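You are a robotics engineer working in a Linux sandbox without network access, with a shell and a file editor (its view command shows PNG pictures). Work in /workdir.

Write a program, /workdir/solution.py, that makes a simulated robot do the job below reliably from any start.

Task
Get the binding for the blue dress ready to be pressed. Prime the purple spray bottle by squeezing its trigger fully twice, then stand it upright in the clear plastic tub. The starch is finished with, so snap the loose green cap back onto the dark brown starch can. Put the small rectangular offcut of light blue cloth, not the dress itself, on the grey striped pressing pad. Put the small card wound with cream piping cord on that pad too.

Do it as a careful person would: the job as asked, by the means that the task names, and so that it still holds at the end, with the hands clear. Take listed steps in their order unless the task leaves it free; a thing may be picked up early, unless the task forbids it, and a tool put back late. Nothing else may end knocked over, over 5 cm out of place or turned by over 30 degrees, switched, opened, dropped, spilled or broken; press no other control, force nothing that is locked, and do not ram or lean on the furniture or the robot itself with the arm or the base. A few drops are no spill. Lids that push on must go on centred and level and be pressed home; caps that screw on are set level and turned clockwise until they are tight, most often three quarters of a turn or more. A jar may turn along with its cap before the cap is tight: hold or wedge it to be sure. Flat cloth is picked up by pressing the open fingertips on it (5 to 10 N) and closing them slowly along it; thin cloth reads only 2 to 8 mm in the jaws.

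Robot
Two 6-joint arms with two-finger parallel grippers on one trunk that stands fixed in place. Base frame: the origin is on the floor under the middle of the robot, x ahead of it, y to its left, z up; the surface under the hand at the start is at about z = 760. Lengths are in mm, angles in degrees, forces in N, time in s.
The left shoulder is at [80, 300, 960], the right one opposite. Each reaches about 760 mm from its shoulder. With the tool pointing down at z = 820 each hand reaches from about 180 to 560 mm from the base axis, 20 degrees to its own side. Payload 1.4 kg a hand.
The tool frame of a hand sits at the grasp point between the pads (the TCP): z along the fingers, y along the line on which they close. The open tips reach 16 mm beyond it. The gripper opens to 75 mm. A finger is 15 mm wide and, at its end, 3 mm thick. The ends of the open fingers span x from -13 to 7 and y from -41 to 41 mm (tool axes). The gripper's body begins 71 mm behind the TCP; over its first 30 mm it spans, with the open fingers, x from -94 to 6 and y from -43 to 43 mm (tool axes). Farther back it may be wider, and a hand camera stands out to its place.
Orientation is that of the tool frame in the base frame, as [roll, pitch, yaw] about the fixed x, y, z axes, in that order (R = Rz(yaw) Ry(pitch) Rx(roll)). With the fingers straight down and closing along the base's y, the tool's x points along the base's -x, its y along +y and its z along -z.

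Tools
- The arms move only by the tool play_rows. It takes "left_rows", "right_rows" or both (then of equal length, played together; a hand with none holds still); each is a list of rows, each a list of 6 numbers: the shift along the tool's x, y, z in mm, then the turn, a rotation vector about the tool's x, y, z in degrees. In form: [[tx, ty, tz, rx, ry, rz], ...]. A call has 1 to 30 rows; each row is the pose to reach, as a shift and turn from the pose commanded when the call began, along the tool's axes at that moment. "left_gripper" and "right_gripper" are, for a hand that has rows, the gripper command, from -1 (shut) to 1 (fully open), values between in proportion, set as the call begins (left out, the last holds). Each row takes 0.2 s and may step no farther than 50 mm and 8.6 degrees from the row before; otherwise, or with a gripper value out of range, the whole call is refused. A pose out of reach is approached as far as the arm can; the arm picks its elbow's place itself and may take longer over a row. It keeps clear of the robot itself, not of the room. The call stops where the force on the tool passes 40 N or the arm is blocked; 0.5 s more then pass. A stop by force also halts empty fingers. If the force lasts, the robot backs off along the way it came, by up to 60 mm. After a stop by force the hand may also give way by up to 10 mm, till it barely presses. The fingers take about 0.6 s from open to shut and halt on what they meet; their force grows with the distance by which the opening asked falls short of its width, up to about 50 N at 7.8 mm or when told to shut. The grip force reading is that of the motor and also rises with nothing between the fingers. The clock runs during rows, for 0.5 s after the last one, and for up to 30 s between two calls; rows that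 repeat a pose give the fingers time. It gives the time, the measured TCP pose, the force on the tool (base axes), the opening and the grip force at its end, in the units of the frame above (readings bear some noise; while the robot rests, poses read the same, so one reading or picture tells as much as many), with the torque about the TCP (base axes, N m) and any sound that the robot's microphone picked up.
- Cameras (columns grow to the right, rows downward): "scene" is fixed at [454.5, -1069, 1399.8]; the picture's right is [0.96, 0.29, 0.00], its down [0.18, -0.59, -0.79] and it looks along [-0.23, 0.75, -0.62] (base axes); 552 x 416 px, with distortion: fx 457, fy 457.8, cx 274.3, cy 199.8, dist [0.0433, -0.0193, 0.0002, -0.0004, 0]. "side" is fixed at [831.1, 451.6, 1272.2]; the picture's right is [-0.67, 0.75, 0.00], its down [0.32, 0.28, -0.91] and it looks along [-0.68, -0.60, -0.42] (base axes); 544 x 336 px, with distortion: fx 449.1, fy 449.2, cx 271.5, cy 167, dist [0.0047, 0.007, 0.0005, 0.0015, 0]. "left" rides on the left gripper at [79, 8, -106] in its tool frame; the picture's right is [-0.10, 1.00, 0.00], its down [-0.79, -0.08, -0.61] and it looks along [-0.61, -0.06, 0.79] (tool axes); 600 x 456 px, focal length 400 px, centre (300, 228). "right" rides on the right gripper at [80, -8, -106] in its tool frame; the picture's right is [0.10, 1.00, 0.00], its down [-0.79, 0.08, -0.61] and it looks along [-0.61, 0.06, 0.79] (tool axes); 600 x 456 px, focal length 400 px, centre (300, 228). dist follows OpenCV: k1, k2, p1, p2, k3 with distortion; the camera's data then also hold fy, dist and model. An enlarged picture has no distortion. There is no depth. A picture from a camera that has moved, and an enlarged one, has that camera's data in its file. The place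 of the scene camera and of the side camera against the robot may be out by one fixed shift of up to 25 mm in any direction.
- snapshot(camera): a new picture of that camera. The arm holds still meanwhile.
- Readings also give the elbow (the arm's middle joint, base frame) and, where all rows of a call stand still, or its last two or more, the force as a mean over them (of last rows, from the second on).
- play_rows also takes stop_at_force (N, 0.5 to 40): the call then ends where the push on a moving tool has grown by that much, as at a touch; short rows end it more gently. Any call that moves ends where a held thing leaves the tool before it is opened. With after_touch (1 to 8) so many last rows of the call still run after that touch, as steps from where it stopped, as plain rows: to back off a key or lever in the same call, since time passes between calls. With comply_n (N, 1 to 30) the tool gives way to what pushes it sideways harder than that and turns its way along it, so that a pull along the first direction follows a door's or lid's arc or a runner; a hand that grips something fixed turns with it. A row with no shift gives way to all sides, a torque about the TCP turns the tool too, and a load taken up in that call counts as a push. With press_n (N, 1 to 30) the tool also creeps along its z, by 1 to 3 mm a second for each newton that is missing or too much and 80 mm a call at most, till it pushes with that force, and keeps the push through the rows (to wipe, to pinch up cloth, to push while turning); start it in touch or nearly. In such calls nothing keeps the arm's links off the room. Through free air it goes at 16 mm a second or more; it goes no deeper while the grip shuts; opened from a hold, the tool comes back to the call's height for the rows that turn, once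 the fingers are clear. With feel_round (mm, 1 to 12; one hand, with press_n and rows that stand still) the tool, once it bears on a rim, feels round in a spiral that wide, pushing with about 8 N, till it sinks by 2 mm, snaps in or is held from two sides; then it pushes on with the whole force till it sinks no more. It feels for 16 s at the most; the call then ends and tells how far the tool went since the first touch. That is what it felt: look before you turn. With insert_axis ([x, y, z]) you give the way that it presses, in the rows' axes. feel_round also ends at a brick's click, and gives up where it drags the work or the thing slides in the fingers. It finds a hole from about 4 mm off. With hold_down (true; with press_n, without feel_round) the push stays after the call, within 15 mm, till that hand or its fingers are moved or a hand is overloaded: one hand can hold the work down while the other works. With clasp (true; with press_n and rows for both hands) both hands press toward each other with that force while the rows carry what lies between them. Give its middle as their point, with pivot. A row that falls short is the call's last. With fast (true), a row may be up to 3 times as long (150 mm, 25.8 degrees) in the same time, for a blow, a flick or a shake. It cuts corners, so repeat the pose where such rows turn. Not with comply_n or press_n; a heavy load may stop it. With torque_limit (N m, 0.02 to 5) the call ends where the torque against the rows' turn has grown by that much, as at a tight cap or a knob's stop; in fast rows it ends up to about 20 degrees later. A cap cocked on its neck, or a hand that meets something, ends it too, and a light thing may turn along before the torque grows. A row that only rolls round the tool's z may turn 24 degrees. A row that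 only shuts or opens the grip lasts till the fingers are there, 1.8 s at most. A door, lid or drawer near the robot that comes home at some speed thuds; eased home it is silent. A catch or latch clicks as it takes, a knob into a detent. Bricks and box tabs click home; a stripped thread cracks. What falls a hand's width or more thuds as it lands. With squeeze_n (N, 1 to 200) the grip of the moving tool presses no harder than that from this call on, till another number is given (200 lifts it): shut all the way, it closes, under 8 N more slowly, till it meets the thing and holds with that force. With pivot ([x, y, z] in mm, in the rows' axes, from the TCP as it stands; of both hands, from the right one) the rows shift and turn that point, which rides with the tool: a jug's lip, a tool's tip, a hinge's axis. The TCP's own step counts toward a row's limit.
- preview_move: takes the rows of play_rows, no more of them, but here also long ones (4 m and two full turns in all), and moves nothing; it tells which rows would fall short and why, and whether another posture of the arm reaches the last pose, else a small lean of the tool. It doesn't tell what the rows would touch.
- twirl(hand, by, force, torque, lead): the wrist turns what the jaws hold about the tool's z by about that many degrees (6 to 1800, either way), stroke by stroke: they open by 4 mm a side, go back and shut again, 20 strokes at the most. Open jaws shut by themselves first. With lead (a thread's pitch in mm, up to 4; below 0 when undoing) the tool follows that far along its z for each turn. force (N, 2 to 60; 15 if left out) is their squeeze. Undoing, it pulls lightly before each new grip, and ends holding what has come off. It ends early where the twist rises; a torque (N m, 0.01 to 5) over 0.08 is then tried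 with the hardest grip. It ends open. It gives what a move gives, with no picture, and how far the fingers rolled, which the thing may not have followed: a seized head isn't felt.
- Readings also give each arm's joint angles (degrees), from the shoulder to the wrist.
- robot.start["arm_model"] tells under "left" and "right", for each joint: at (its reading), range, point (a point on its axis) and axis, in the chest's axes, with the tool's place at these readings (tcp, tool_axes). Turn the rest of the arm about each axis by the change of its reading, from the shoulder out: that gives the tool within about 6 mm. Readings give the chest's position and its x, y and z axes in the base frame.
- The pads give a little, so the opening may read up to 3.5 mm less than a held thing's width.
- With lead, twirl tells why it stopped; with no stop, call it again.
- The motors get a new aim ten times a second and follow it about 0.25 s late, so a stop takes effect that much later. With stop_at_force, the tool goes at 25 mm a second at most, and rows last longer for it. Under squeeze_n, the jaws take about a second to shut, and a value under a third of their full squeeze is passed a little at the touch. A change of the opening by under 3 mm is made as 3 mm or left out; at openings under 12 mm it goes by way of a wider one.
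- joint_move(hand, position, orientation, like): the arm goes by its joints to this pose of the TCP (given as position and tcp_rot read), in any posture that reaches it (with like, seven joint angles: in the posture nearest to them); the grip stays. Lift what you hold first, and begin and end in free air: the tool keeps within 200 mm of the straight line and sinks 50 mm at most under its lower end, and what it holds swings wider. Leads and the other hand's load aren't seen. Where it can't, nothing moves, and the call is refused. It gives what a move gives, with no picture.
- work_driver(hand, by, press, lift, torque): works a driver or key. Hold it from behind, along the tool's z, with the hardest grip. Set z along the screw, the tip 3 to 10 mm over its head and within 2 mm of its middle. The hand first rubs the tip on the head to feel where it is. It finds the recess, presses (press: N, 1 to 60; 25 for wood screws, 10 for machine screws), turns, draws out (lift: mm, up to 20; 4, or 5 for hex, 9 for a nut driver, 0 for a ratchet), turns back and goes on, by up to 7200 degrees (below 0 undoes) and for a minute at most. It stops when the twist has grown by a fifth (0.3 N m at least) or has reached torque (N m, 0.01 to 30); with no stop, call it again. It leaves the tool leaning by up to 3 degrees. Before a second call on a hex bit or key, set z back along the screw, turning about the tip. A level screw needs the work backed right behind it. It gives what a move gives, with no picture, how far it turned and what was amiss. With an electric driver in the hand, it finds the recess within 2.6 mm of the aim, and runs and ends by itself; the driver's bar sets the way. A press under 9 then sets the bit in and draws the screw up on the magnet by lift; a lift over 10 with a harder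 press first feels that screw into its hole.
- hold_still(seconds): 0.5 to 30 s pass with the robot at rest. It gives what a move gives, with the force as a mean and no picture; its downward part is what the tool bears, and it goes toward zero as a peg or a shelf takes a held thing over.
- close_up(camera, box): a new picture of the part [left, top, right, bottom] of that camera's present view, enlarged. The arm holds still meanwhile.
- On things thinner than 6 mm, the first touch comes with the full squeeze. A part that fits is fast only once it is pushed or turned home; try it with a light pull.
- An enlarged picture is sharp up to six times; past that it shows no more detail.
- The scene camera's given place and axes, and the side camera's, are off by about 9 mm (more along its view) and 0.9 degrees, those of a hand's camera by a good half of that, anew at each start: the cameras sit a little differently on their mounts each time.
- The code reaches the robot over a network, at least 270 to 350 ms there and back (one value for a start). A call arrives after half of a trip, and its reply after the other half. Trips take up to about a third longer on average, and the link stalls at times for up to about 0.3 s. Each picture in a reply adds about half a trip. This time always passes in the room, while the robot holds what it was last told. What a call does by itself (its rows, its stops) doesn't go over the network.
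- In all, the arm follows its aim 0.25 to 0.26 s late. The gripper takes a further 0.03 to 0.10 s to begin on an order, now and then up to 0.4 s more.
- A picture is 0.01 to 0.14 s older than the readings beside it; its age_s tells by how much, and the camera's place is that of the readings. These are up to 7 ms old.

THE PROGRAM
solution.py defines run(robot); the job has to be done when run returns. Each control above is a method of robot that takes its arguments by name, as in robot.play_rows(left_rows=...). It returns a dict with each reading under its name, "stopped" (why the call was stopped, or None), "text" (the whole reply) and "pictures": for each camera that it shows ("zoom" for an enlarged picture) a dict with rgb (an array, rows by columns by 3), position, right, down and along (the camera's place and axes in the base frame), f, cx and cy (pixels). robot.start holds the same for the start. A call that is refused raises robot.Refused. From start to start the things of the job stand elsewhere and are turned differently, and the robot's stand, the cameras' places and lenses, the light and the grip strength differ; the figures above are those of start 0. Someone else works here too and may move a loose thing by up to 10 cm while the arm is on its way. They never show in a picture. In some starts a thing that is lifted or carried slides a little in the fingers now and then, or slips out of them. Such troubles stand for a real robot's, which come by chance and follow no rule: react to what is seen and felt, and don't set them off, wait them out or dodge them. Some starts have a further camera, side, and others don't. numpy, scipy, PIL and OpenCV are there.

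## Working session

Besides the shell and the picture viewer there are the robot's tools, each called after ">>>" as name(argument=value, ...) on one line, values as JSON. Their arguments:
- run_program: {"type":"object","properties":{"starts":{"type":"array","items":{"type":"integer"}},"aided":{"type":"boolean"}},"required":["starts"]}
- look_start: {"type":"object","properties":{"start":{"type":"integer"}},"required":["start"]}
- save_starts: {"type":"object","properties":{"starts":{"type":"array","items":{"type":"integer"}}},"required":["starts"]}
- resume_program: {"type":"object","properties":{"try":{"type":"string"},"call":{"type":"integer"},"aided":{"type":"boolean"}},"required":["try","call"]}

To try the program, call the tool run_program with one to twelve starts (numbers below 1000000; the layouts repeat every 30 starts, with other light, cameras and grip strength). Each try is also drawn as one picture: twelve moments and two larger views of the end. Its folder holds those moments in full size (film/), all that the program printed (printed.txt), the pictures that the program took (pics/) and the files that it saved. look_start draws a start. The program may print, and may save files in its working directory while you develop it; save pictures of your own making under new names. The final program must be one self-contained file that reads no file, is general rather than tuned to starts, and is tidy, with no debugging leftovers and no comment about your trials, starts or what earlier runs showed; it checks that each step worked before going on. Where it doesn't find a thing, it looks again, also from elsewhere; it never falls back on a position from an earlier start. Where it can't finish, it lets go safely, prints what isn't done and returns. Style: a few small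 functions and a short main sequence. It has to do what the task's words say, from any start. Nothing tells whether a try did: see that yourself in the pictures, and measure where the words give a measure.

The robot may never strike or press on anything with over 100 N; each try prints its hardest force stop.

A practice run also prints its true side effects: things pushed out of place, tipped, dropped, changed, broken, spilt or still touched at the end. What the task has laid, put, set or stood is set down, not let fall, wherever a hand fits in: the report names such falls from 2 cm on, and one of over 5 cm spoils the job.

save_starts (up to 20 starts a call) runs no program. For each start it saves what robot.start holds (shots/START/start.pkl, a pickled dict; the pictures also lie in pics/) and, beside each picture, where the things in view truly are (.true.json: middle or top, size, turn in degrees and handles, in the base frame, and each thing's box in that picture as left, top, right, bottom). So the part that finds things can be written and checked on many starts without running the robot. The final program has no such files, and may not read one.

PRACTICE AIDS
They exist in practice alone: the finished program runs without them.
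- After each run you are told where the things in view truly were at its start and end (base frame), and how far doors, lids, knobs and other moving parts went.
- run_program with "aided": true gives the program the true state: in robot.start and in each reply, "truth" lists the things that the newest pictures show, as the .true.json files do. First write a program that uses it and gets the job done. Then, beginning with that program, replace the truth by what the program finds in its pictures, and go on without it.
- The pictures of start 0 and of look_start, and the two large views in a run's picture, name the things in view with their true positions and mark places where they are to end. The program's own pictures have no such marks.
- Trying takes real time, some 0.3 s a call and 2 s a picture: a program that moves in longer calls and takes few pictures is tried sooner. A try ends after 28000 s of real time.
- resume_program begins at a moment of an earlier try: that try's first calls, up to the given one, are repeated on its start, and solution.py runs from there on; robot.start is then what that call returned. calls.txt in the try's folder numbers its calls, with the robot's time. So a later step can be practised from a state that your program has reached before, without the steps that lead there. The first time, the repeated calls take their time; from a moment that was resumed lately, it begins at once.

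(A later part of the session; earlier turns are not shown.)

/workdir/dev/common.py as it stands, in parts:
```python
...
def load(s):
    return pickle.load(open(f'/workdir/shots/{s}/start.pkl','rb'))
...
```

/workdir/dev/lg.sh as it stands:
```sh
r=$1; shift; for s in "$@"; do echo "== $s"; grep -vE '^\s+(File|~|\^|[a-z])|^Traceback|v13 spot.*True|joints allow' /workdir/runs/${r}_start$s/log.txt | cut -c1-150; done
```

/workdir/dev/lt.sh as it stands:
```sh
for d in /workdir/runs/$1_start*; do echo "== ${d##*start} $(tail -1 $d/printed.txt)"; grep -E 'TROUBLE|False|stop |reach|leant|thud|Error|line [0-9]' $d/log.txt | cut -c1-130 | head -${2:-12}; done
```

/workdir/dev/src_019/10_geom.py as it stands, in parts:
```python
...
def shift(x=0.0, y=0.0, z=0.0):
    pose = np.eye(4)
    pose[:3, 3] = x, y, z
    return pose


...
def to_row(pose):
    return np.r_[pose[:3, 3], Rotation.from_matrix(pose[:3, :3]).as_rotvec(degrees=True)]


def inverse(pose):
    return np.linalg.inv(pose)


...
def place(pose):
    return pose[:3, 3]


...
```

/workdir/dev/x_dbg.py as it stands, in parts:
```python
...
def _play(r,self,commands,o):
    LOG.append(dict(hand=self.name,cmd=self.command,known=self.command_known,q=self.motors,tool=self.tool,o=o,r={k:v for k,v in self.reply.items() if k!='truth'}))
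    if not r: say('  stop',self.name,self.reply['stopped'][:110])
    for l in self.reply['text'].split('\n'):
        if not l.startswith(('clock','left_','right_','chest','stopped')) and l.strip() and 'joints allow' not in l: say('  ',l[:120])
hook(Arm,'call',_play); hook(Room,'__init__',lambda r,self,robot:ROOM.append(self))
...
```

```bash
cd /workdir/dev && bash lt.sh 021; bash lg.sh 021 140 | sed -n '/## stow/,/## cap/p'; bash lg.sh 021 142 147 150 | sed -n '/## lay_off/,/end/p'
```

```text
== 140 All done.
215 v30 glance left tub False [455.2 280.1 760. ] y-0 l0.0 0.0
277   stop left stopped in row 1 (left hand): the force on the tool passed its limit at 40 N (the readings are from after the 
284 v39 glance left can False [411.8  44.4 760. ] y-0 l0.0 0.0
298 v42 glance left can False [409.1  43.1 760. ] y-0 l0.0 0.0
325 v46 glance left can False [410.4  46.6 760. ] y-0 l0.0 0.0
405 v58 glance left can False [411.   46.4 760. ] y-0 l0.0 0.17
== 141 All done.
204 v30 glance left tub False [409.7 179.3 760. ] y0 l0.0 0.0
== 142 All done.
198 v30 glance left tub False [404.9 279.5 760. ] y-0 l0.0 0.0
421 TROUBLE in pick_up the fingers missed the card
== 143 All done.
213 v30 glance left tub False [355.3 234.1 760. ] y1 l0.0 0.0
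== 144 All done.
213 v30 glance left tub False [402.  277.7 760. ] y-0 l0.0 0.0
== 145 All done.
214 v30 glance left tub False [401.  183.7 760. ] y1 l0.0 0.0
== 146 All done.
131 v18 glance left bottle False [449.7 -10.1 763.5] y165 l0.2 0.75
249 v32 glance left tub False [413.7 186.  760. ] y1 l0.0 0.0
425 v52 glance right card False [ 414.3 -174.1  759.2] y90 l0.0 0.24
== 147 Not done: putting the card of cord on the pad.
176 v25 glance left tub False [464.9 225.7 760. ] y179 l0.0 0.0
346 TROUBLE in plan_move no hand can move the card from where it is
356 v44 glance right card False [486.  -40.6 760. ] y-0 l0.0 0.0
362 TROUBLE in plan_move no hand can move the card from where it is
362 TROUBLE in plan_move no hand can move the card from where it is
362 TROUBLE in plan_move no hand can move the card from where it is
362 TROUBLE in plan_move no hand can move the card from where it is
362 TROUBLE in plan_move no hand can move the card from where it is
362 TROUBLE in plan_move no hand can move the card from where it is
362 TROUBLE in reach_for no hand can move the card from where it is
369 TROUBLE in plan_move no hand can move the card from where it is
369 TROUBLE in plan_move no hand can move the card from where it is
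== 148 All done.
209 v30 glance left tub False [400.3 282.2 760. ] y-180 l0.0 0.0
== 149 All done.
217 v30 glance left tub False [370.  224.4 760. ] y180 l0.0 0.0
== 150 All done.
166 v25 glance right tub False [ 438.6 -132.4  760. ] y134 l0.0 0.0
253 v37 glance right can False [ 211.6 -213.6  759.9] y-0 l0.0 0.19
256 v38 glance right can False [ 211.6 -213.7  760. ] y-0 l0.0 0.12
349 v44 glance right card False [ 235.6 -404.3  760. ] y128 l0.0 0.01
388   stop right stopped in row 7 (right hand): the held thing left the tool; the commanded pose is now the measured one
388 TROUBLE in carry the arm was stopped while it carried the card
391 TROUBLE in check_hold the card slipped out of the fingers
== 151 All done.
168 v25 glance left tub False [413.5 280.2 760. ] y-180 l0.0 0.0
256 ## stow_bottle True
256 plan cap left tilt 25 [-21.  28.  29. -72.  21.  47.] [411.8  44.4 866. ] y15 l0.0
269 v36 glance left cap True [384.4 140.9 759.2] y0 l0.1 0.8
274 v37 glance left cap True [384.1 141.1 758.9] y0 l0.0 0.71
277   stop left stopped in row 1 (left hand): the force on the tool passed its limit at 40 N (the readings are from after the 
277    stops so far: 1, the hardest at 40 N
277   grip 40.8 19.8
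284    stops so far: 1, the hardest at 40 N
284 v38 hold cap 40.3 [ 7.9 -0.  21.8] [437.9   3.1 913.1] y15 l0.3 0.38
284 v39 glance left can False [411.8  44.4 760. ] y-0 l0.0 0.0
290    stops so far: 1, the hardest at 40 N
292    stops so far: 1, the hardest at 40 N
292 v41 spot can 2 True 0.48 [409.1  43.1 760. ] y-0 l0.0
297    stops so far: 1, the hardest at 40 N
298    stops so far: 1, the hardest at 40 N
298 v42 hold cap 40.3 [ 7.9 -0.  21.8] [436.2   0.8 913.3] y15 l0.4 0.38
298 v42 glance left can False [409.1  43.1 760. ] y-0 l0.0 0.0
301    stops so far: 1, the hardest at 40 N
301 v43 hold cap 40.3 [ 7.8 -0.3 21.6] [422.5  21.7 912.8] y15 l0.2 0.42
301 v43 glance left can True [410.4  45.  759.4] y-0 l0.1 0.43
304    stops so far: 1, the hardest at 40 N
304 v44 hold cap 40.3 [ 7.8 -0.3 21.5] [411.4  45.5 909.4] y15 l0.3 0.43
304 v44 glance left can True [410.8  44.9 758.9] y0 l0.0 0.43
307    stops so far: 1, the hardest at 40 N
307 v45 hold cap 43.9 [ 8.1 -0.6 21.7] [411.5  45.9 882.3] y15 l0.5 0.48
307 v45 glance left can True [410.2  46.9 760.2] y0 l0.4 0.43
309    stops so far: 1, the hardest at 40 N
310    stops so far: 1, the hardest at 40 N
312    stops so far: 1, the hardest at 40 N
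313    stops so far: 1, the hardest at 40 N
314    stops so far: 1, the hardest at 40 N
316    stops so far: 1, the hardest at 40 N
318    stops so far: 1, the hardest at 40 N
318   press 3 [-4.6  3.3 -1.3] [-0.4  0.   1.1] 43.9
320    stops so far: 1, the hardest at 40 N
322    stops so far: 1, the hardest at 40 N
325    stops so far: 1, the hardest at 40 N
325 v46 hold cap 43.9 [ 8.1 -0.7 21.8] [435.4   4.9 914.7] y15 l0.5 0.48
325 v46 glance left can False [410.4  46.6 760. ] y-0 l0.0 0.0
327    stops so far: 1, the hardest at 40 N
327 v47 hold cap 43.9 [ 8.2 -0.6 21.8] [424.1  24.8 912.6] y15 l0.2 0.48
327 v47 glance left can True [410.7  45.  759.3] y-0 l0.1 0.44
330    stops so far: 1, the hardest at 40 N
330 v48 hold cap 43.9 [ 8.1 -0.6 21.6] [412.4  44.9 910. ] y15 l0.4 0.48
330 v48 glance left can True [411.   44.6 758.6] y-0 l0.1 0.42
333    stops so far: 1, the hardest at 40 N
333 v49 hold cap 43.9 [ 8.1 -0.6 21.6] [412.2  45.4 882.3] y15 l0.6 0.48
333 v49 glance left can True [410.3  46.5 759.8] y0 l0.3 0.43
335    stops so far: 1, the hardest at 40 N
336    stops so far: 1, the hardest at 40 N
337    stops so far: 1, the hardest at 40 N
338    stops so far: 1, the hardest at 40 N
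341    stops so far: 1, the hardest at 40 N
342    stops so far: 1, the hardest at 40 N
342   press 3 [-3.5  3.2 -1.2] [ 0.5 -0.1  1.2] 43.9
344    stops so far: 1, the hardest at 40 N
344   press 6 [-3.4  3.1  0. ] [ 0.7 -0.4  4.9] 43.9
345    stops so far: 1, the hardest at 40 N
345   press 10 [-2.8  3.  -0.4] [-1.9  0.7  6.6] 43.9
347    stops so far: 1, the hardest at 40 N
347   press 14 [-3.   4.2 -2.1] [ 2.1 -2.3 12.3] 43.9
348    stops so far: 1, the hardest at 40 N
348   press 18 [-4.3  4.7 -1.3] [ 0.6  0.9 16.3] 43.7
350    stops so far: 1, the hardest at 40 N
352    stops so far: 1, the hardest at 40 N
357    stops so far: 1, the hardest at 40 N
357 v50 hold cap 43.7 [ 7.5 -0.3 20. ] [385.1 140.8 780.6] y0 l0.5 0.71
359    stops so far: 1, the hardest at 40 N
360    stops so far: 1, the hardest at 40 N
361    stops so far: 1, the hardest at 40 N
361 v51 hold cap 43.7 [ 7.5 -0.3 20. ] [384.1 141.8 780.9] y0 l0.0 0.7
364    stops so far: 1, the hardest at 40 N
364 v51 hold cap 43.7 [ 7.5 -0.3 20. ] [384.9 141.8 763.2] y0 l0.5 
365    stops so far: 1, the hardest at 40 N
368    stops so far: 1, the hardest at 40 N
373    stops so far: 1, the hardest at 40 N
378    stops so far: 1, the hardest at 40 N
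381    stops so far: 1, the hardest at 40 N
381 v53 spot cap 2 True 0.68 [385.1 146.7 763.2] y0 l0.0
381 plan cap left tilt 25 [-21.  27.  29. -72.  21.  48.] [410.5  46.2 866. ] y15 l0.0
385    stops so far: 1, the hardest at 40 N
387    stops so far: 1, the hardest at 40 N
387 v54 glance left cap True [383.3 145.1 759.7] y0 l0.0 0.8
389    stops so far: 1, the hardest at 40 N
392    stops so far: 1, the hardest at 40 N
392 v55 glance left cap True [383.  145.2 759.2] y0 l0.1 0.67
395    stops so far: 1, the hardest at 40 N
395   grip 40.1 23.1
402    stops so far: 1, the hardest at 40 N
402 v56 hold cap 39.8 [ 6.7 -0.2 20.3] [435.4   3.  908.7] y15 l0.4 0.42
402 v57 glance left can True [411.   46.2 760. ] y-0 l0.0 0.26
405    stops so far: 1, the hardest at 40 N
405 v58 hold cap 39.8 [ 6.7 -0.2 20.3] [435.5   2.4 908.4] y15 l0.4 0.39
405 v58 glance left can False [411.   46.4 760. ] y-0 l0.0 0.17
407    stops so far: 1, the hardest at 40 N
407 v59 hold cap 39.8 [ 6.7 -0.3 20.3] [423.5  23.9 908.9] y15 l0.3 0.43
407 v59 glance left can True [410.7  45.3 759.2] y-0 l0.1 0.47
410    stops so far: 1, the hardest at 40 N
410 v60 hold cap 39.8 [ 6.7 -0.3 20.2] [410.7  45.  905.6] y15 l0.2 0.43
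410 v60 glance left can True [410.8  45.  759.1] y0 l0.1 0.44
413    stops so far: 1, the hardest at 40 N
413 v61 hold cap 43.2 [ 7.  -0.5 20.5] [411.3  45.  879.9] y15 l0.2 0.42
413 v61 glance left can True [409.8  46.7 760.4] y0 l0.4 0.44
415    stops so far: 1, the hardest at 40 N
416    stops so far: 1, the hardest at 40 N
417    stops so far: 1, the hardest at 40 N
419    stops so far: 1, the hardest at 40 N
421    stops so far: 1, the hardest at 40 N
421   press 3 [ 0.1 -0.3  0.1] [ 0.6 -1.2  2.3] 43.4
422    stops so far: 1, the hardest at 40 N
422   press 6 [ 0.1 -0.   0.2] [-0.3  0.5  6.1] 43.4
424    heard: snap
424    stops so far: 1, the hardest at 40 N
424   press 10 [-0.4  0.5 -0.5] [-1.3 -0.4  9.4] 43.4
425    stops so far: 1, the hardest at 40 N
427    stops so far: 1, the hardest at 40 N
429    stops so far: 1, the hardest at 40 N
434    stops so far: 1, the hardest at 40 N
440    stops so far: 1, the hardest at 40 N
443    stops so far: 1, the hardest at 40 N
443 v63 spot cap 2 True 0.71 [412.3  43.7 865.8] y15 l0.0
443 ## cap_can True
390 ## lay_offcut True
390 plan card right tilt 10 [ 24.  50.  -8. -45. -11. 107.] [ 402.6 -184.2  781. ] y97 l0.0
402 v49 glance right card True [443.2 -31.4 757.1] y99 l0.0 0.33
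407 v50 glance right card True [442.4 -32.8 756. ] y99 l0.1 0.35
417   grip 44.4 12.0
421 TROUBLE in pick_up the fingers missed the card
432 v52 spot card 2 True 0.71 [435.8  -3.2 760. ] y97 l0.0
432 v52 spot pad 2 True 0.82 [ 474.9 -259.9  760. ] y-0 l0.0
432 plan card right tilt 10 [ 28.  52. -13. -41. -11.  99.] [ 401.9 -184.7  781. ] y97 l0.0
439 v53 glance right card True [437.5  -3.4 756.6] y97 l0.1 0.77
444 v54 glance right card True [437.2  -3.9 756.6] y97 l0.2 0.79
453   grip 63.1 12.0
462 v55 hold card 63.1 [ 6.1  2.9 25.6] [ 403.8 -183.2  798.1] y97 l0.4 0.79
464 v56 hold card 63.1 [ 6.1  2.9 25.6] [ 401.2 -184.7  798.4] y97 l0.2 0.79
467 v56 hold card 63.1 [ 6.1  2.9 25.6] [ 402.2 -184.6  777.2] y97 l0.3 
484 v58 spot card 2 True 0.67 [ 400.9 -184.   777.2] y99 l0.0
484 v58 spot pad 2 True 0.84 [ 476.7 -259.9  760. ] y0 l0.0
484 ## lay_card True
488 end; cpu 50
346 ## lay_offcut True
346 TROUBLE in plan_move no hand can move the card from where it is
346 plan card right tilt 0 [ 23.  56. -23. -36.  -1.  78.] [486.   39.4 760. ] y-0 l0.0
356 v44 glance right card False [486.  -40.6 760. ] y-0 l0.0 0.0
362 v46 spot card 2 True 0.67 [ 473.1 -133.6  760. ] y-6 l0.0
362 TROUBLE in plan_move no hand can move the card from where it is
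362 TROUBLE in plan_move no hand can move the card from where it is
362 TROUBLE in plan_move no hand can move the card from where it is
362 TROUBLE in plan_move no hand can move the card from where it is
362 TROUBLE in plan_move no hand can move the card from where it is
362 TROUBLE in plan_move no hand can move the card from where it is
362 TROUBLE in reach_for no hand can move the card from where it is
369 v48 spot card 2 True 0.72 [ 473.8 -134.   760. ] y-5 l0.0
369 v48 spot pad 2 True 0.82 [ 527.2 -318.7  760. ] y-1 l0.0
369 TROUBLE in plan_move no hand can move the card from where it is
369 TROUBLE in plan_move no hand can move the card from where it is
369 TROUBLE in plan_move no hand can move the card from where it is
369 TROUBLE in plan_move no hand can move the card from where it is
369 TROUBLE in plan_move no hand can move the card from where it is
369 TROUBLE in plan_move no hand can move the card from where it is
369 TROUBLE in plan_move no hand can move the card from where it is
369 TROUBLE in reach_for no hand can move the card from where it is
378 v50 spot card 2 True 0.71 [ 473.4 -134.4  760. ] y-5 l0.0
378 v50 spot pad 2 True 0.78 [ 527.2 -319.1  760. ] y-1 l0.0
378 TROUBLE in plan_move no hand can move the card from where it is
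378 TROUBLE in plan_move no hand can move the card from where it is
378 TROUBLE in plan_move no hand can move the card from where it is
378 TROUBLE in plan_move no hand can move the card from where it is
378 TROUBLE in plan_move no hand can move the card from where it is
378 TROUBLE in plan_move no hand can move the card from where it is
378 TROUBLE in plan_move no hand can move the card from where it is
378 TROUBLE in reach_for no hand can move the card from where it is
387 v52 spot card 2 True 0.71 [ 473.3 -134.4  760. ] y-5 l0.0
387 v52 spot pad 2 True 0.78 [ 527. -319.  760.] y-1 l0.0
387 TROUBLE in plan_move no hand can move the card from where it is
387 TROUBLE in plan_move no hand can move the card from where it is
387 TROUBLE in plan_move no hand can move the card from where it is
387 TROUBLE in plan_move no hand can move the card from where it is
387 TROUBLE in plan_move no hand can move the card from where it is
387 TROUBLE in plan_move no hand can move the card from where it is
387 TROUBLE in plan_move no hand can move the card from where it is
387 TROUBLE in reach_for no hand can move the card from where it is
394 v54 spot card 2 True 0.72 [ 473.3 -134.6  760. ] y-5 l0.0
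394 v54 spot pad 2 True 0.77 [ 527.  -319.1  760. ] y-1 l0.0
394 TROUBLE in plan_move no hand can move the card from where it is
394 TROUBLE in plan_move no hand can move the card from where it is
394 TROUBLE in plan_move no hand can move the card from where it is
394 TROUBLE in plan_move no hand can move the card from where it is
394 TROUBLE in plan_move no hand can move the card from where it is
394 TROUBLE in plan_move no hand can move the card from where it is
394 TROUBLE in plan_move no hand can move the card from where it is
394 TROUBLE in reach_for no hand can move the card from where it is
394 ## lay_card False
401 end; cpu 55
342 ## lay_offcut True
342 plan card right tilt 20 [-33.  29.  34. -48.  -1.   6.] [ -29.  -537.5  781. ] y128 l0.0
349 v44 glance right card False [ 235.6 -404.3  760. ] y128 l0.0 0.01
364 v46 spot card 2 True 0.71 [ 240.4 -345.9  760. ] y127 l0.0
364 plan card right tilt 20 [-28.  26.  39. -52.  -7.  23.] [  50.2 -457.6  781. ] y97 l0.0
374 v47 glance right card True [ 243.8 -347.9  755.4] y127 l0.1 0.73
379 v48 glance right card True [ 244.8 -348.3  754.8] y127 l0.1 0.73
384   grip 59.7 12.2
388   stop right stopped in row 7 (right hand): the held thing left the tool; the commanded pose is now the measured one
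388 v49 hold card 51.3 [ 3.  -0.  24.8] [ 274.5 -364.8  825.4] y125 l0.3 0.73
388 TROUBLE in carry the arm was stopped while it carried the card
391 TROUBLE in check_hold the card slipped out of the fingers
404 v52 spot card 2 True 0.74 [ 277.4 -356.2  760. ] y130 l0.0
404 v52 spot pad 2 True 0.69 [  99.9 -562.2  760. ] y135 l0.0
404 plan card right tilt 10 [-22.  22.  40. -58.  -4.  27.] [ -30.9 -537.4  781. ] y130 l0.0
411 v53 glance right card True [ 281.1 -358.9  755. ] y130 l0.1 0.76
416 v54 glance right card True [ 282.5 -359.9  753.1] y129 l0.1 0.55
422   grip 59.4 14.8
431 v55 hold card 59.4 [-7.7  0.  20.6] [ -29.5 -534.6  795.7] y130 l0.6 0.55
433 v56 hold card 59.4 [-7.7  0.  20.6] [ -31.2 -538.3  794.4] y130 l0.3 0.55
435 v56 hold card 59.4 [-7.7  0.  20.6] [ -31.4 -538.6  778.1] y130 l0.3 
452 v58 spot card 2 True 0.78 [ -31.2 -532.3  778.4] y131 l0.0
452 v58 spot pad 2 True 0.57 [ 108.3 -562.5  760. ] y134 l0.0
452 ## lay_card True
457 end; cpu 46
```

```bash
cd /workdir/dev && sed -i "s/and 'joints allow' not in l:/and 'joints allow' not in l and 'stops so far' not in l:/" x_dbg.py; cat cl.py v5.py; python cl.py 021 140 266 285; python v5.py 021 400 140:36,37,38,45,49,61
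```

```text
import pickle,sys,numpy as np
np.set_printoptions(precision=1,suppress=True,linewidth=190)
for l in pickle.load(open(f'/workdir/runs/{sys.argv[1]}_start{sys.argv[2]}/log.pkl','rb')):
    r=l['r']; h=l['hand']
    if float(sys.argv[3])<r['clock']<float(sys.argv[4]): print(r['clock'],h[0],l['tool'][:3,3],l['q'].round(),'cmd-read',l['cmd'][:3,3]-r[h+'_position'],r[h+'_contact_force'],r[h+'_grip_width'],'' if l['known'] else 'UNKNOWN',r['stopped'] or '',r.get('heard') or '')
from lib import *
import sys
ims=[];L=[]
for a in sys.argv[3:]:
    s,ks=a.split(':'); V=logged(f'{sys.argv[1]}_start{s}')
    for k in ks.split(','):
        if k[0]=='z': ims.append([p for p in runpics(f'{sys.argv[1]}_start{s}') if p['cam'] not in('left','right','scene','side')][int(k[1:])]['rgb'])
        else:
            v=V[int(k.strip('cr'))]; P=dict(v.d['poses'])
            if v.d['load'] in SHAPES: P[v.d['load']]=v.d['tool']@v.d['hold']
            ims.append(classes(v) if 'c' in k else v.rgb if 'r' in k else draw(v,P))
        L.append(f'{s}:{k}')
w=int(sys.argv[2]); save('s.png',sheet(ims,min(len(ims),1800//w),w,int(w*.76),L))
267.4 l [380.3 168.8 839.2] [-18.  17.  27. -59.  22.  51.] cmd-read [-2.1  0.1 -3.1] [-3.8, 1.6, 1.7] 0.0   
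269.1 l [380.3 168.8 839.3] [-18.  17.  27. -59.  22.  51.] cmd-read [-2.2  0.  -3.2] [-0.5, 0.6, 1.5] 66.0   
271.3 l [379.2 161.6 820.7] [-19.  20.  29. -64.  21.  50.] cmd-read [-2.5  0.5 -4.4] [-0.2, 0.3, 1.9] 66.0   
274.0 l [383.7 143.2 780.1] [-22.  28.  29. -72.  21.  47.] cmd-read [ 1.  -0.2 -2.7] [-1.4, 0.9, 2.2] 66.0   
276.7 l [386.7 142.2 782. ] [-22.  28.  29. -73.  21.  47.] cmd-read [-2.3  0.3 -4.6] [0.7, -0.8, 0.3] 40.8 UNKNOWN stopped in row 1 (left hand): the force on the tool passed its limit at 40 N (the readings are from after the stop); the commanded pose is now the measured one 
284.3 l [436.8   5.  936.2] [-36.  34. -21. -38.  11.  18.] cmd-read [ 0.2 -0.1 -6.4] [-2.6, 0.3, -0.6] 40.3 UNKNOWN  
```

View /workdir/view/s.png

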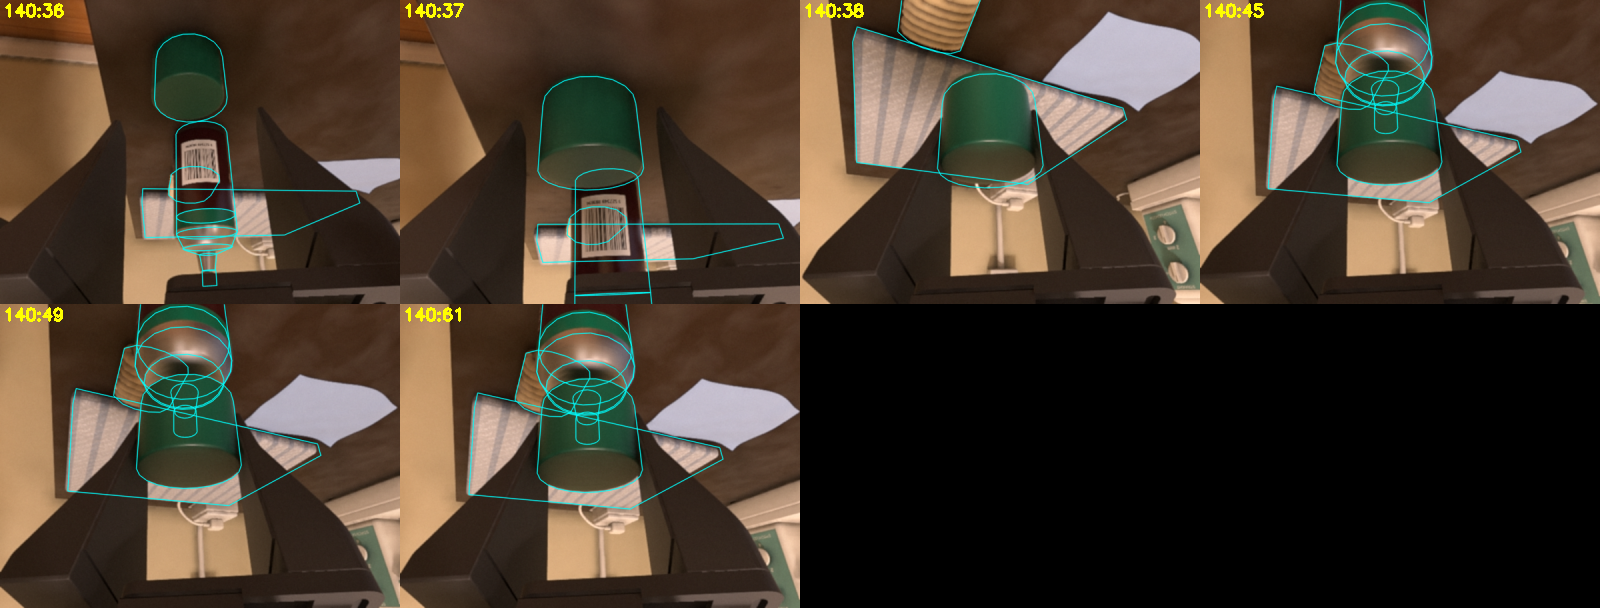

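```bash
cd /workdir/dev && cat lib.py | head -80; cat > u1.py <<'E'
from lib import *
import glob,pickle
np.set_printoptions(precision=2,suppress=True,linewidth=190)
def rd(l):
    r=l['r'];h=l['hand'];P=shift(*r[h+'_position']);P[:3,:3]=Rotation.from_euler('xyz',r[h+'_tcp_rot'],degrees=True).as_matrix();return P
L=pickle.load(open('/workdir/runs/021_start140/log.pkl','rb'))
fix=None
for l in L:
    if l['hand']!='left' or l['r']['clock']<265: continue
    if l['r']['stopped']: fix=rd(l)@inverse(l['cmd'])
    if l['known']: fix=None
    a=to_row(l['cmd']@inverse(rd(l))); a[:3]=place(l['cmd'])-place(rd(l))
    s=''
    if fix is not None:
        C=fix@l['cmd']; b=to_row(C@inverse(rd(l))); b[:3]=place(C)-place(rd(l)); s=b
    print(l['r']['clock'],place(l['tool']).round(),a,s)
    if l['r']['clock']>426: break
E
python u1.py
```

```text
import glob
exec(''.join(open(f).read() for f in sorted(glob.glob('/workdir/dev/src/*.py'))))
from common import *
np.set_printoptions(precision=2,suppress=True,linewidth=190)
class Dummy:
    class Refused(Exception): pass
    def __init__(s,start): s.start=start
def survey_of(path):
    d=pickle.load(open(path,'rb')); room=Room(Dummy(d['start']))
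    views=[View(room,a,d['start']['pictures'][a.name]) for a in room.arms]
    for l in d['log']:
        a=room.arms[l['hand']=='right']; a.take_in(l['r']); views.append(View(room,a,l['pic']))
    for a in room.arms: a.cast=balance([v for v in views if v.arm is a])
    return room,views,d
NAMES={'bottle':'small spray bottle','can':'starch can','cap':'starch can cap','card':'card of piping cord','tub':'notions tub','pad':'pressing pad'}
def true_poses(T):
    o={}
    for k,n in NAMES.items():
        t=T[n]; o[k]=shift(*t['centre'][:2],t['foot_top_z'][0])@turn('z',t.get('yaw',0))
        if k=='bottle': o[k]=o[k]@shift(8.7)
    return o
def draw(v,poses,col=(0,255,255),im=None):
    im=v.rgb.copy() if im is None else im
    for k,P in poses.items():
        for part in SHAPES.get(k,[]):
            X=apply(P,part.points)
            if apply(inverse(v.pose),X)[:,2].min()>10:
                cv2.polylines(im,[np.int32(cv2.convexHull(np.float32(v.project(X)))*16)],True,col,1,cv2.LINE_AA,4)
    return im

PAL=dict(purple=(160,0,255),orange=(255,120,0),green=(0,255,0),brown=(255,0,0),blue=(80,140,255),pale=(220,220,220),cream=(255,255,0),table=(60,50,40))
def classes(v): return np.uint8(sum(v.mask(c)[...,None]*np.float32(p) for c,p in PAL.items()).clip(0,255)*v.free[...,None])
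def calibrated(s):
    room,views,d=survey_of(f'/workdir/runs/009_start{s}/cal.pkl')
    for a,(o,m,ft) in zip(room.arms,pickle.load(open(f'/workdir/runs/009_start{s}/errs.pkl','rb'))): a.offsets,a.mount,a.footing=o,m,ft
    for v in views: v.pose=v.locate()
    return room,views,d
def show_fit(v,name,pose,others,size=400,search=5):
    px=v.project(apply(pose,np.vstack([p.points for p in SHAPES[name]]))).clip(0,[600,456]); c=(px.min(0)+px.max(0))/2; h=(px.max(0)-px.min(0)).max()/2+12; k=size/2/h
    im=cv2.warpAffine(np.uint8(255*(v.rgb/255)**.75),np.array([[k,0,size/2-k*c[0]],[0,k,size/2-k*c[1]]]),(size,size),flags=cv2.INTER_CUBIC); n=0
    for col,pts,o in outline(v,name,pose,others):
        p=v.project(pts); off=edge_offsets(v,col,p,o,search)
        for a,b,d in zip(p,o,off):
            n+=1; A=np.int32((a-c)*k+size/2).tolist(); cv2.circle(im,A,1,(0,255,255) if np.isfinite(d) else (255,0,0),-1)
            if np.isfinite(d): cv2.line(im,A,np.int32((a+b*d-c)*k+size/2).tolist(),(255,255,0),1)
    return im,n
def logged(run):
    out=[]
    for d in pickle.load(open(f'/workdir/runs/{run}/views.pkl','rb')):
        v=View.__new__(View); v.d=d; v.rgb=cv2.imdecode(d['png'],1); v.pose=d['pose']; v.free=np.unpackbits(d['free']).reshape(456,600)>0
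        v.focal=399.9; v.centre=np.array([299.5,227.5]); v.tints=tints(v.rgb); v.masks={}; v.arm=namedtuple('A','cast name')(d['cast'],d['hand']); out.append(v)
    return out
def with_survey(run,src=None):
    V=logged(run); s=int(run.split('start')[1]); room=Room(Dummy(load(s%30)))
    for a,v in zip(room.arms,logged(src) if src else V): a.given_mount=inverse(v.d['tool'])@v.d['pose']
    c=list(pickle.load(open(f'/workdir/runs/{src or run}/survey.pkl','rb')).values())[0]
    for a,e in zip(room.arms,c['arms']): a.offsets,a.mount,a.footing,a.cast=map(np.array,e)
    for v in V: v.arm=room.arms[v.d['hand']=='right']; v.joints=v.d['joints']; v.pose=v.locate()
    return room,V
def reloc(v,grains):
    p0=v.pose.copy()
    for S in (10,4):
        g=table_grain(v); P=np.vstack([match_grain(a,g,S) for a in grains])
        if len(P)<15: v.pose=p0; return None
        px=v.project(P[:,1])
        def res(x): v.pose=shift(*place(p0))@from_row(x)@shift(*-place(p0))@p0; return (v.project(P[:,0])-px).ravel()
        r=least_squares(res,np.zeros(6),loss='soft_l1')
    res(r.x); tcp=apply(v.pose@inverse(p0),place(v.d['tool']))-place(v.d['tool']); return r.x,tcp,len(P),np.median(np.abs(r.fun)).round(2)
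267.4 [380. 169. 839.] [-2.08  0.11 -3.12  0.02  0.41 -0.31] 
269.1 [380. 169. 839.] [-2.18  0.01 -3.22 -0.01  0.49 -0.25] 
271.3 [379. 162. 821.] [-2.45  0.51 -4.36  0.39  0.57 -0.  ] 
274.0 [384. 143. 780.] [ 0.97 -0.23 -2.72  0.2  -0.17  0.32] 
276.7 [387. 142. 782.] [-2.33  0.27 -4.62  0.41  0.47 -0.14] [-0. -0.  0.  0.  0. -0.]
284.3 [437.   5. 936.] [ 0.18 -0.09 -6.37  0.4   0.56 -0.32] [ 1.55  0.87 -0.37 -0.01  0.08 -0.18]
298.5 [435.   3. 936.] [-1.96 -1.49 -4.06  0.5  -0.08  0.03] [-0.6  -0.52  1.93  0.1  -0.56  0.17]
301.2 [422.  24. 936.] [ 0.05 -0.33  1.67 -0.43 -0.46 -0.37] [ 1.31  0.65  7.42 -0.83 -0.93 -0.23]
303.9 [411.  47. 932.] [ 0.03 -0.6   1.09 -0.54 -0.3  -0.49] [ 1.27  0.32  6.58 -0.95 -0.78 -0.35]
307.2 [411.  48. 905.] [-1.34 -1.48 -8.67  0.3   0.92 -0.16] [ 0.22 -0.82 -3.18 -0.1   0.45 -0.02]
309.1 [411.  48. 905.] [-0.95  0.16 -6.15  0.13  0.63 -0.14] [ 0.58  0.83 -0.66 -0.28  0.15  0.  ]
310.4 [409.  48. 903.] [-0.73  0.06 -6.72  0.43  0.73 -0.17] [ 0.82  0.71 -1.24  0.02  0.25 -0.03]
311.7 [409.  48. 903.] [ 0.28  0.28 -6.5   0.76  0.75  0.07] [ 1.83  0.94 -1.03  0.35  0.28  0.21]
313.0 [409.  49. 901.] [ 1.21 -0.77 -6.1   0.64  0.64  0.23] [ 2.77 -0.13 -0.61  0.23  0.17  0.38]
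314.2 [409.  49. 900.] [ 1.65 -0.89 -5.06  0.64  0.5   0.26] [ 3.21 -0.24  0.44  0.23  0.03  0.4 ]
316.3 [411.  48. 894.] [-1.64  0.27 -9.79  0.6   0.71  0.17] [ 0.01  0.83 -4.3   0.19  0.23  0.31]
317.9 [406.  52. 892.] [-2.43  1.75 -9.29  0.92  1.14  0.14] [-0.78  2.29 -3.89  0.51  0.67  0.28]
319.5 [405.  52. 893.] [ 0.18 -0.35 -0.98 -0.14 -0.01  0.  ] [ 1.76  0.26  4.45 -0.55 -0.49  0.14]
321.9 [409.  49. 935.] [ 0.27 -1.21  3.76 -0.3  -0.56  0.01] [ 1.46 -0.25  9.23 -0.7  -1.04  0.15]
324.6 [435.   7. 938.] [-0.74 -2.08 -6.63  0.93  0.63  0.32] [ 0.61 -1.12 -0.65  0.52  0.16  0.47]
327.2 [424.  27. 936.] [-0.05  0.26  1.33 -0.25 -0.44 -0.09] [ 1.21  1.24  7.06 -0.66 -0.91  0.05]
329.8 [412.  47. 933.] [-0.86  0.02  0.14 -0.26 -0.2  -0.07] [ 0.38  0.94  5.64 -0.67 -0.68  0.07]
332.6 [412.  47. 905.] [-1.27 -0.58 -9.07  0.69  0.79 -0.06] [ 0.28  0.07 -3.57  0.28  0.31  0.09]
334.7 [412.  48. 905.] [-2.22  0.07 -7.21  0.64  0.71 -0.09] [-0.69  0.74 -1.73  0.23  0.23  0.05]
336.0 [410.  49. 902.] [-2.1  -0.16 -7.82  0.69  0.86  0.26] [-0.53  0.48 -2.35  0.28  0.38  0.4 ]
337.3 [410.  49. 902.] [-1.13 -1.66 -6.95  0.62  0.74  0.29] [ 0.44 -1.02 -1.46  0.21  0.27  0.43]
338.5 [410.  48. 901.] [-0.36 -1.43 -6.73  0.67  0.59  0.02] [ 1.21 -0.79 -1.24  0.27  0.11  0.16]
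340.8 [411.  48. 893.] [-1.68 -0.57 -9.85  0.54  0.65 -0.11] [-0.02 -0.01 -4.36  0.14  0.17  0.03]
342.2 [407.  51. 891.] [-3.36  2.03 -9.31  0.98  1.4   0.16] [-1.7   2.57 -3.92  0.57  0.93  0.3 ]
343.6 [407.  51. 890.] [-10.91   7.26 -20.72   2.55   3.39   0.32] [ -9.16   7.68 -15.42   2.14   2.92   0.46]
345.1 [407.  51. 889.] [-21.33  15.06 -33.1    4.59   6.11   0.34] [-19.49  15.36 -27.94   4.17   5.65   0.48]
346.6 [407.  52. 886.] [-31.1   22.35 -43.18   6.37   8.87   0.4 ] [-29.16  22.53 -38.15   5.95   8.4    0.53]
348.1 [406.  53. 883.] [-41.62  28.79 -54.98   8.41  11.04   0.28] [-39.58  28.85 -50.1    7.99  10.58   0.41]
349.6 [407.  52. 887.] [-2.03  0.16 -3.52  0.59  0.42 -0.22] [-0.38  0.71  1.9   0.18 -0.05 -0.08]
352.0 [409.  49. 935.] [ 0.31 -2.25  4.07 -0.42 -0.22 -0.13] [ 1.51 -1.3   9.55 -0.83 -0.69  0.01]
356.6 [385. 143. 802.] [-3.21  0.38 -7.35  0.36  0.59 -0.14] [-1.03  0.22 -2.76 -0.04  0.12  0.01]
358.7 [383. 144. 801.] [ 1.17 -1.21  0.47  0.31  0.1  -0.11] [ 3.29 -1.31  5.08 -0.1  -0.38  0.03]
359.9 [383. 144. 801.] [ 1.13 -1.59  0.05 -0.04  0.11 -0.13] [ 3.27 -1.7   4.66 -0.45 -0.37  0.01]
361.1 [384. 143. 802.] [ 0.9  -1.74 -0.5   0.07  0.15 -0.08] [ 3.03 -1.84  4.13 -0.34 -0.33  0.07]
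363.9 [385. 143. 785.] [ -2.71   0.41 -11.65   0.34   0.88  -0.  ] [-0.34  0.09 -7.06 -0.07  0.4   0.13]
365.4 [385. 143. 782.] [-3.61  0.41 -8.95  0.4   1.   -0.05] [-1.24  0.09 -4.36 -0.01  0.52  0.09]
367.9 [377. 171. 841.] [ 2.38 -1.69  3.72 -0.37 -0.67 -0.26] [ 4.07 -1.49  8.08 -0.78 -1.15 -0.12]
373.2 [378. 170. 844.] [ 1.38 -1.09  1.02 -0.18 -0.32  0.21] [ 3.07 -0.89  5.38 -0.59 -0.79  0.35]
378.0 [328. 115. 990.] [ 0.82 -1.29  5.48 -0.22 -0.77 -0.41] 
380.8 [ 372.  180. 1004.] [ 0.04  0.22  3.15 -0.68  0.04 -0.21] 
385.1 [377. 176. 844.] [-1.16 -0.08 -3.66 -0.19  0.58  0.33] 
386.8 [377. 176. 844.] [-0.96 -0.08 -3.26 -0.16  0.5   0.17] 
389.1 [377. 166. 820.] [-0.91  0.56 -3.43  0.43  0.46  0.  ] 
391.8 [383. 148. 780.] [ 1.06 -0.83 -2.18  0.22  0.01  0.26] 
395.1 [385. 147. 781.] [-1.34 -0.13 -2.58  0.19  0.39 -0.01] 
402.0 [434.   5. 930.] [ 0.41 -0.78  5.61 -0.62 -0.94  0.14] 
404.6 [434.   5. 930.] [ 1.41 -0.1   7.43 -0.76 -0.9  -0.08] 
407.2 [423.  26. 930.] [ 0.77  0.54  5.26 -0.76 -0.75 -0.14] 
409.9 [410.  47. 927.] [ 0.86  0.35  4.8  -0.63 -0.7  -0.25] 
412.7 [411.  47. 901.] [-0.88  0.02 -6.16  0.36  0.55  0.09] 
414.6 [410.  47. 900.] [-0.34  0.85  0.23 -0.01 -0.1  -0.02] 
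415.9 [409.  49. 899.] [-0.65  1.25  0.37  0.01  0.05 -0.09] 
417.1 [409.  48. 899.] [ 1.63  0.08  1.8  -0.25 -0.34 -0.14] 
419.2 [410.  48. 889.] [-0.99  0.67 -5.93  0.38  0.57 -0.06] 
420.7 [410.  48. 888.] [ -7.39   5.22 -10.68   1.63   2.08   0.07] 
422.1 [410.  48. 887.] [-14.39  10.72 -20.89   3.06   4.09   0.09] 
423.6 [409.  49. 886.] [-23.5   18.39 -32.88   4.99   6.63   0.26] 
425.1 [410.  48. 887.] [-0.15  1.46 -1.68  0.33  0.18  0.06] 
426.6 [410.  48. 887.] [-0.55  0.96 -1.68  0.38  0.11  0.  ] 
```

```bash
cd /workdir/dev && python v5.py 021 440 142:49,50,53 147:44,45,46 150:48,49; grep -h "glance.* card" /workdir/runs/0{17,19,21}_start*/log.txt | awk '{print $6, $NF}' | sort | uniq -c | tr '\n' ';'; for n in bottle cap can tub; do echo; echo $n; grep -h "glance.* $n" /workdir/runs/0{19,21}_start*/log.txt | awk '{printf "%s %.2f\n", substr($6,1,1), int($NF*20)/20}' | sort | uniq -c | tr -s ' ' | tr '\n' ';'; done
```

```text
      1 False 0.0;      1 False 0.01;      1 False 0.24;      1 False 101);      1 True 0.33;      1 True 0.35;      2 True 0.45;      1 True 0.49;      1 True 0.52;      1 True 0.55;      1 True 0.57;      1 True 0.58;      1 True 0.59;      1 True 0.65;      1 True 0.67;      1 True 0.68;      2 True 0.69;      1 True 0.72;      3 True 0.73;      2 True 0.74;      1 True 0.76;      2 True 0.77;      1 True 0.79;      1 True 0.81;      1 True 0.82;      1 True 102);      1 True 104);      1 True 105);      3 True 106);      1 True 108);      1 True 49);      2 True 51);      2 True 52);      2 True 53);      1 True 55);      1 True 57);      1 True 58);      1 True 59);      2 True 60);      1 True 61);      1 True 62);      1 True 64);      1 True 67);      2 True 68);      3 True 69);      1 True 70);      1 True 71);      1 True 72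);      3 True 74);      1 True 75);      2 True 78);      2 True 81);      1 True 90);      1 True 91);      1 True 92);      2 True 93);      2 True 97);      2 True 98);      2 True 99);
bottle
 1 F 0.75; 1 T 0.25; 2 T 0.35; 4 T 0.40; 1 T 0.45; 3 T 0.50; 15 T 0.55; 12 T 0.60; 17 T 0.65; 24 T 0.70; 12 T 0.75; 4 T 0.80; 3 T 0.85; 1 T 167.00; 1 T 176.00; 1 T 177.00; 1 T 179.00; 1 T 180.00; 1 T 181.00; 2 T 182.00; 1 T 183.00; 1 T 184.00; 3 T 185.00; 1 T 186.00; 1 T 187.00; 2 T 188.00; 2 T 190.00; 1 T 191.00; 2 T 193.00; 1 T 194.00; 2 T 196.00; 1 T 199.00; 2 T 201.00; 1 T 225.00; 1 T 234.00; 1 T 241.00; 1 T 247.00; 1 T 248.00; 2 T 250.00; 2 T 251.00; 1 T 252.00; 1 T 253.00; 1 T 256.00; 1 T 259.00; 1 T 264.00; 1 T 267.00; 1 T 269.00; 1 T 271.00; 3 T 272.00; 1 T 274.00; 1 T 276.00; 1 T 280.00; 2 T 282.00; 3 T 283.00; 1 T 285.00; 2 T 286.00; 1 T 288.00; 1 T 289.00; 1 T 290.00; 2 T 292.00; 3 T 294.00; 3 T 296.00; 1 T 299.00; 2 T 300.00; 3 T 301.00; 3 T 302.00; 1 T 303.00; 1 T 304.00; 2 T 307.00; 3 T 309.00; 1 T 312.00; 1 T 315.00; 1 T 317.00; 1 T 319.00; 1 T 321.00; 1 T 324.00; 1 T 325.00; 1 T 327.00; 1 T 329.00; 1 T 330.00;
cap
 2 T 0.55; 2 T 0.60; 4 T 0.65; 2 T 0.70; 11 T 0.75; 5 T 0.80; 1 T 100.00; 2 T 69.00; 1 T 70.00; 1 T 71.00; 3 T 72.00; 2 T 73.00; 2 T 74.00; 1 T 75.00; 1 T 80.00; 1 T 82.00; 2 T 92.00; 1 T 96.00; 5 T 98.00; 1 T 99.00;
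can
 3 F 0.00; 1 F 0.10; 2 F 0.15; 1 T 0.20; 5 T 0.25; 9 T 0.30; 17 T 0.35; 21 T 0.40; 7 T 0.45; 1 T 0.50; 2 T 0.55; 1 T 123.00; 1 T 135.00; 1 T 140.00; 1 T 146.00; 1 T 163.00; 1 T 18.00; 2 T 180.00; 1 T 181.00; 1 T 184.00; 1 T 189.00; 3 T 190.00; 1 T 191.00; 1 T 193.00; 1 T 198.00; 1 T 206.00; 1 T 209.00; 1 T 216.00; 1 T 232.00; 1 T 233.00; 1 T 243.00; 1 T 245.00; 1 T 247.00; 1 T 249.00; 1 T 266.00; 1 T 268.00; 1 T 277.00; 1 T 283.00; 1 T 288.00; 1 T 294.00; 1 T 296.00; 1 T 303.00; 1 T 313.00; 1 T 324.00; 1 T 328.00; 1 T 377.00; 1 T 393.00; 1 T 40.00; 1 T 45.00; 1 T 48.00; 1 T 55.00; 2 T 56.00; 1 T 64.00; 2 T 65.00; 1 T 66.00; 1 T 69.00; 2 T 70.00; 2 T 71.00; 1 T 74.00; 1 T 79.00; 1 T 84.00; 1 T 85.00; 2 T 89.00;
tub
 24 F 0.00;
```

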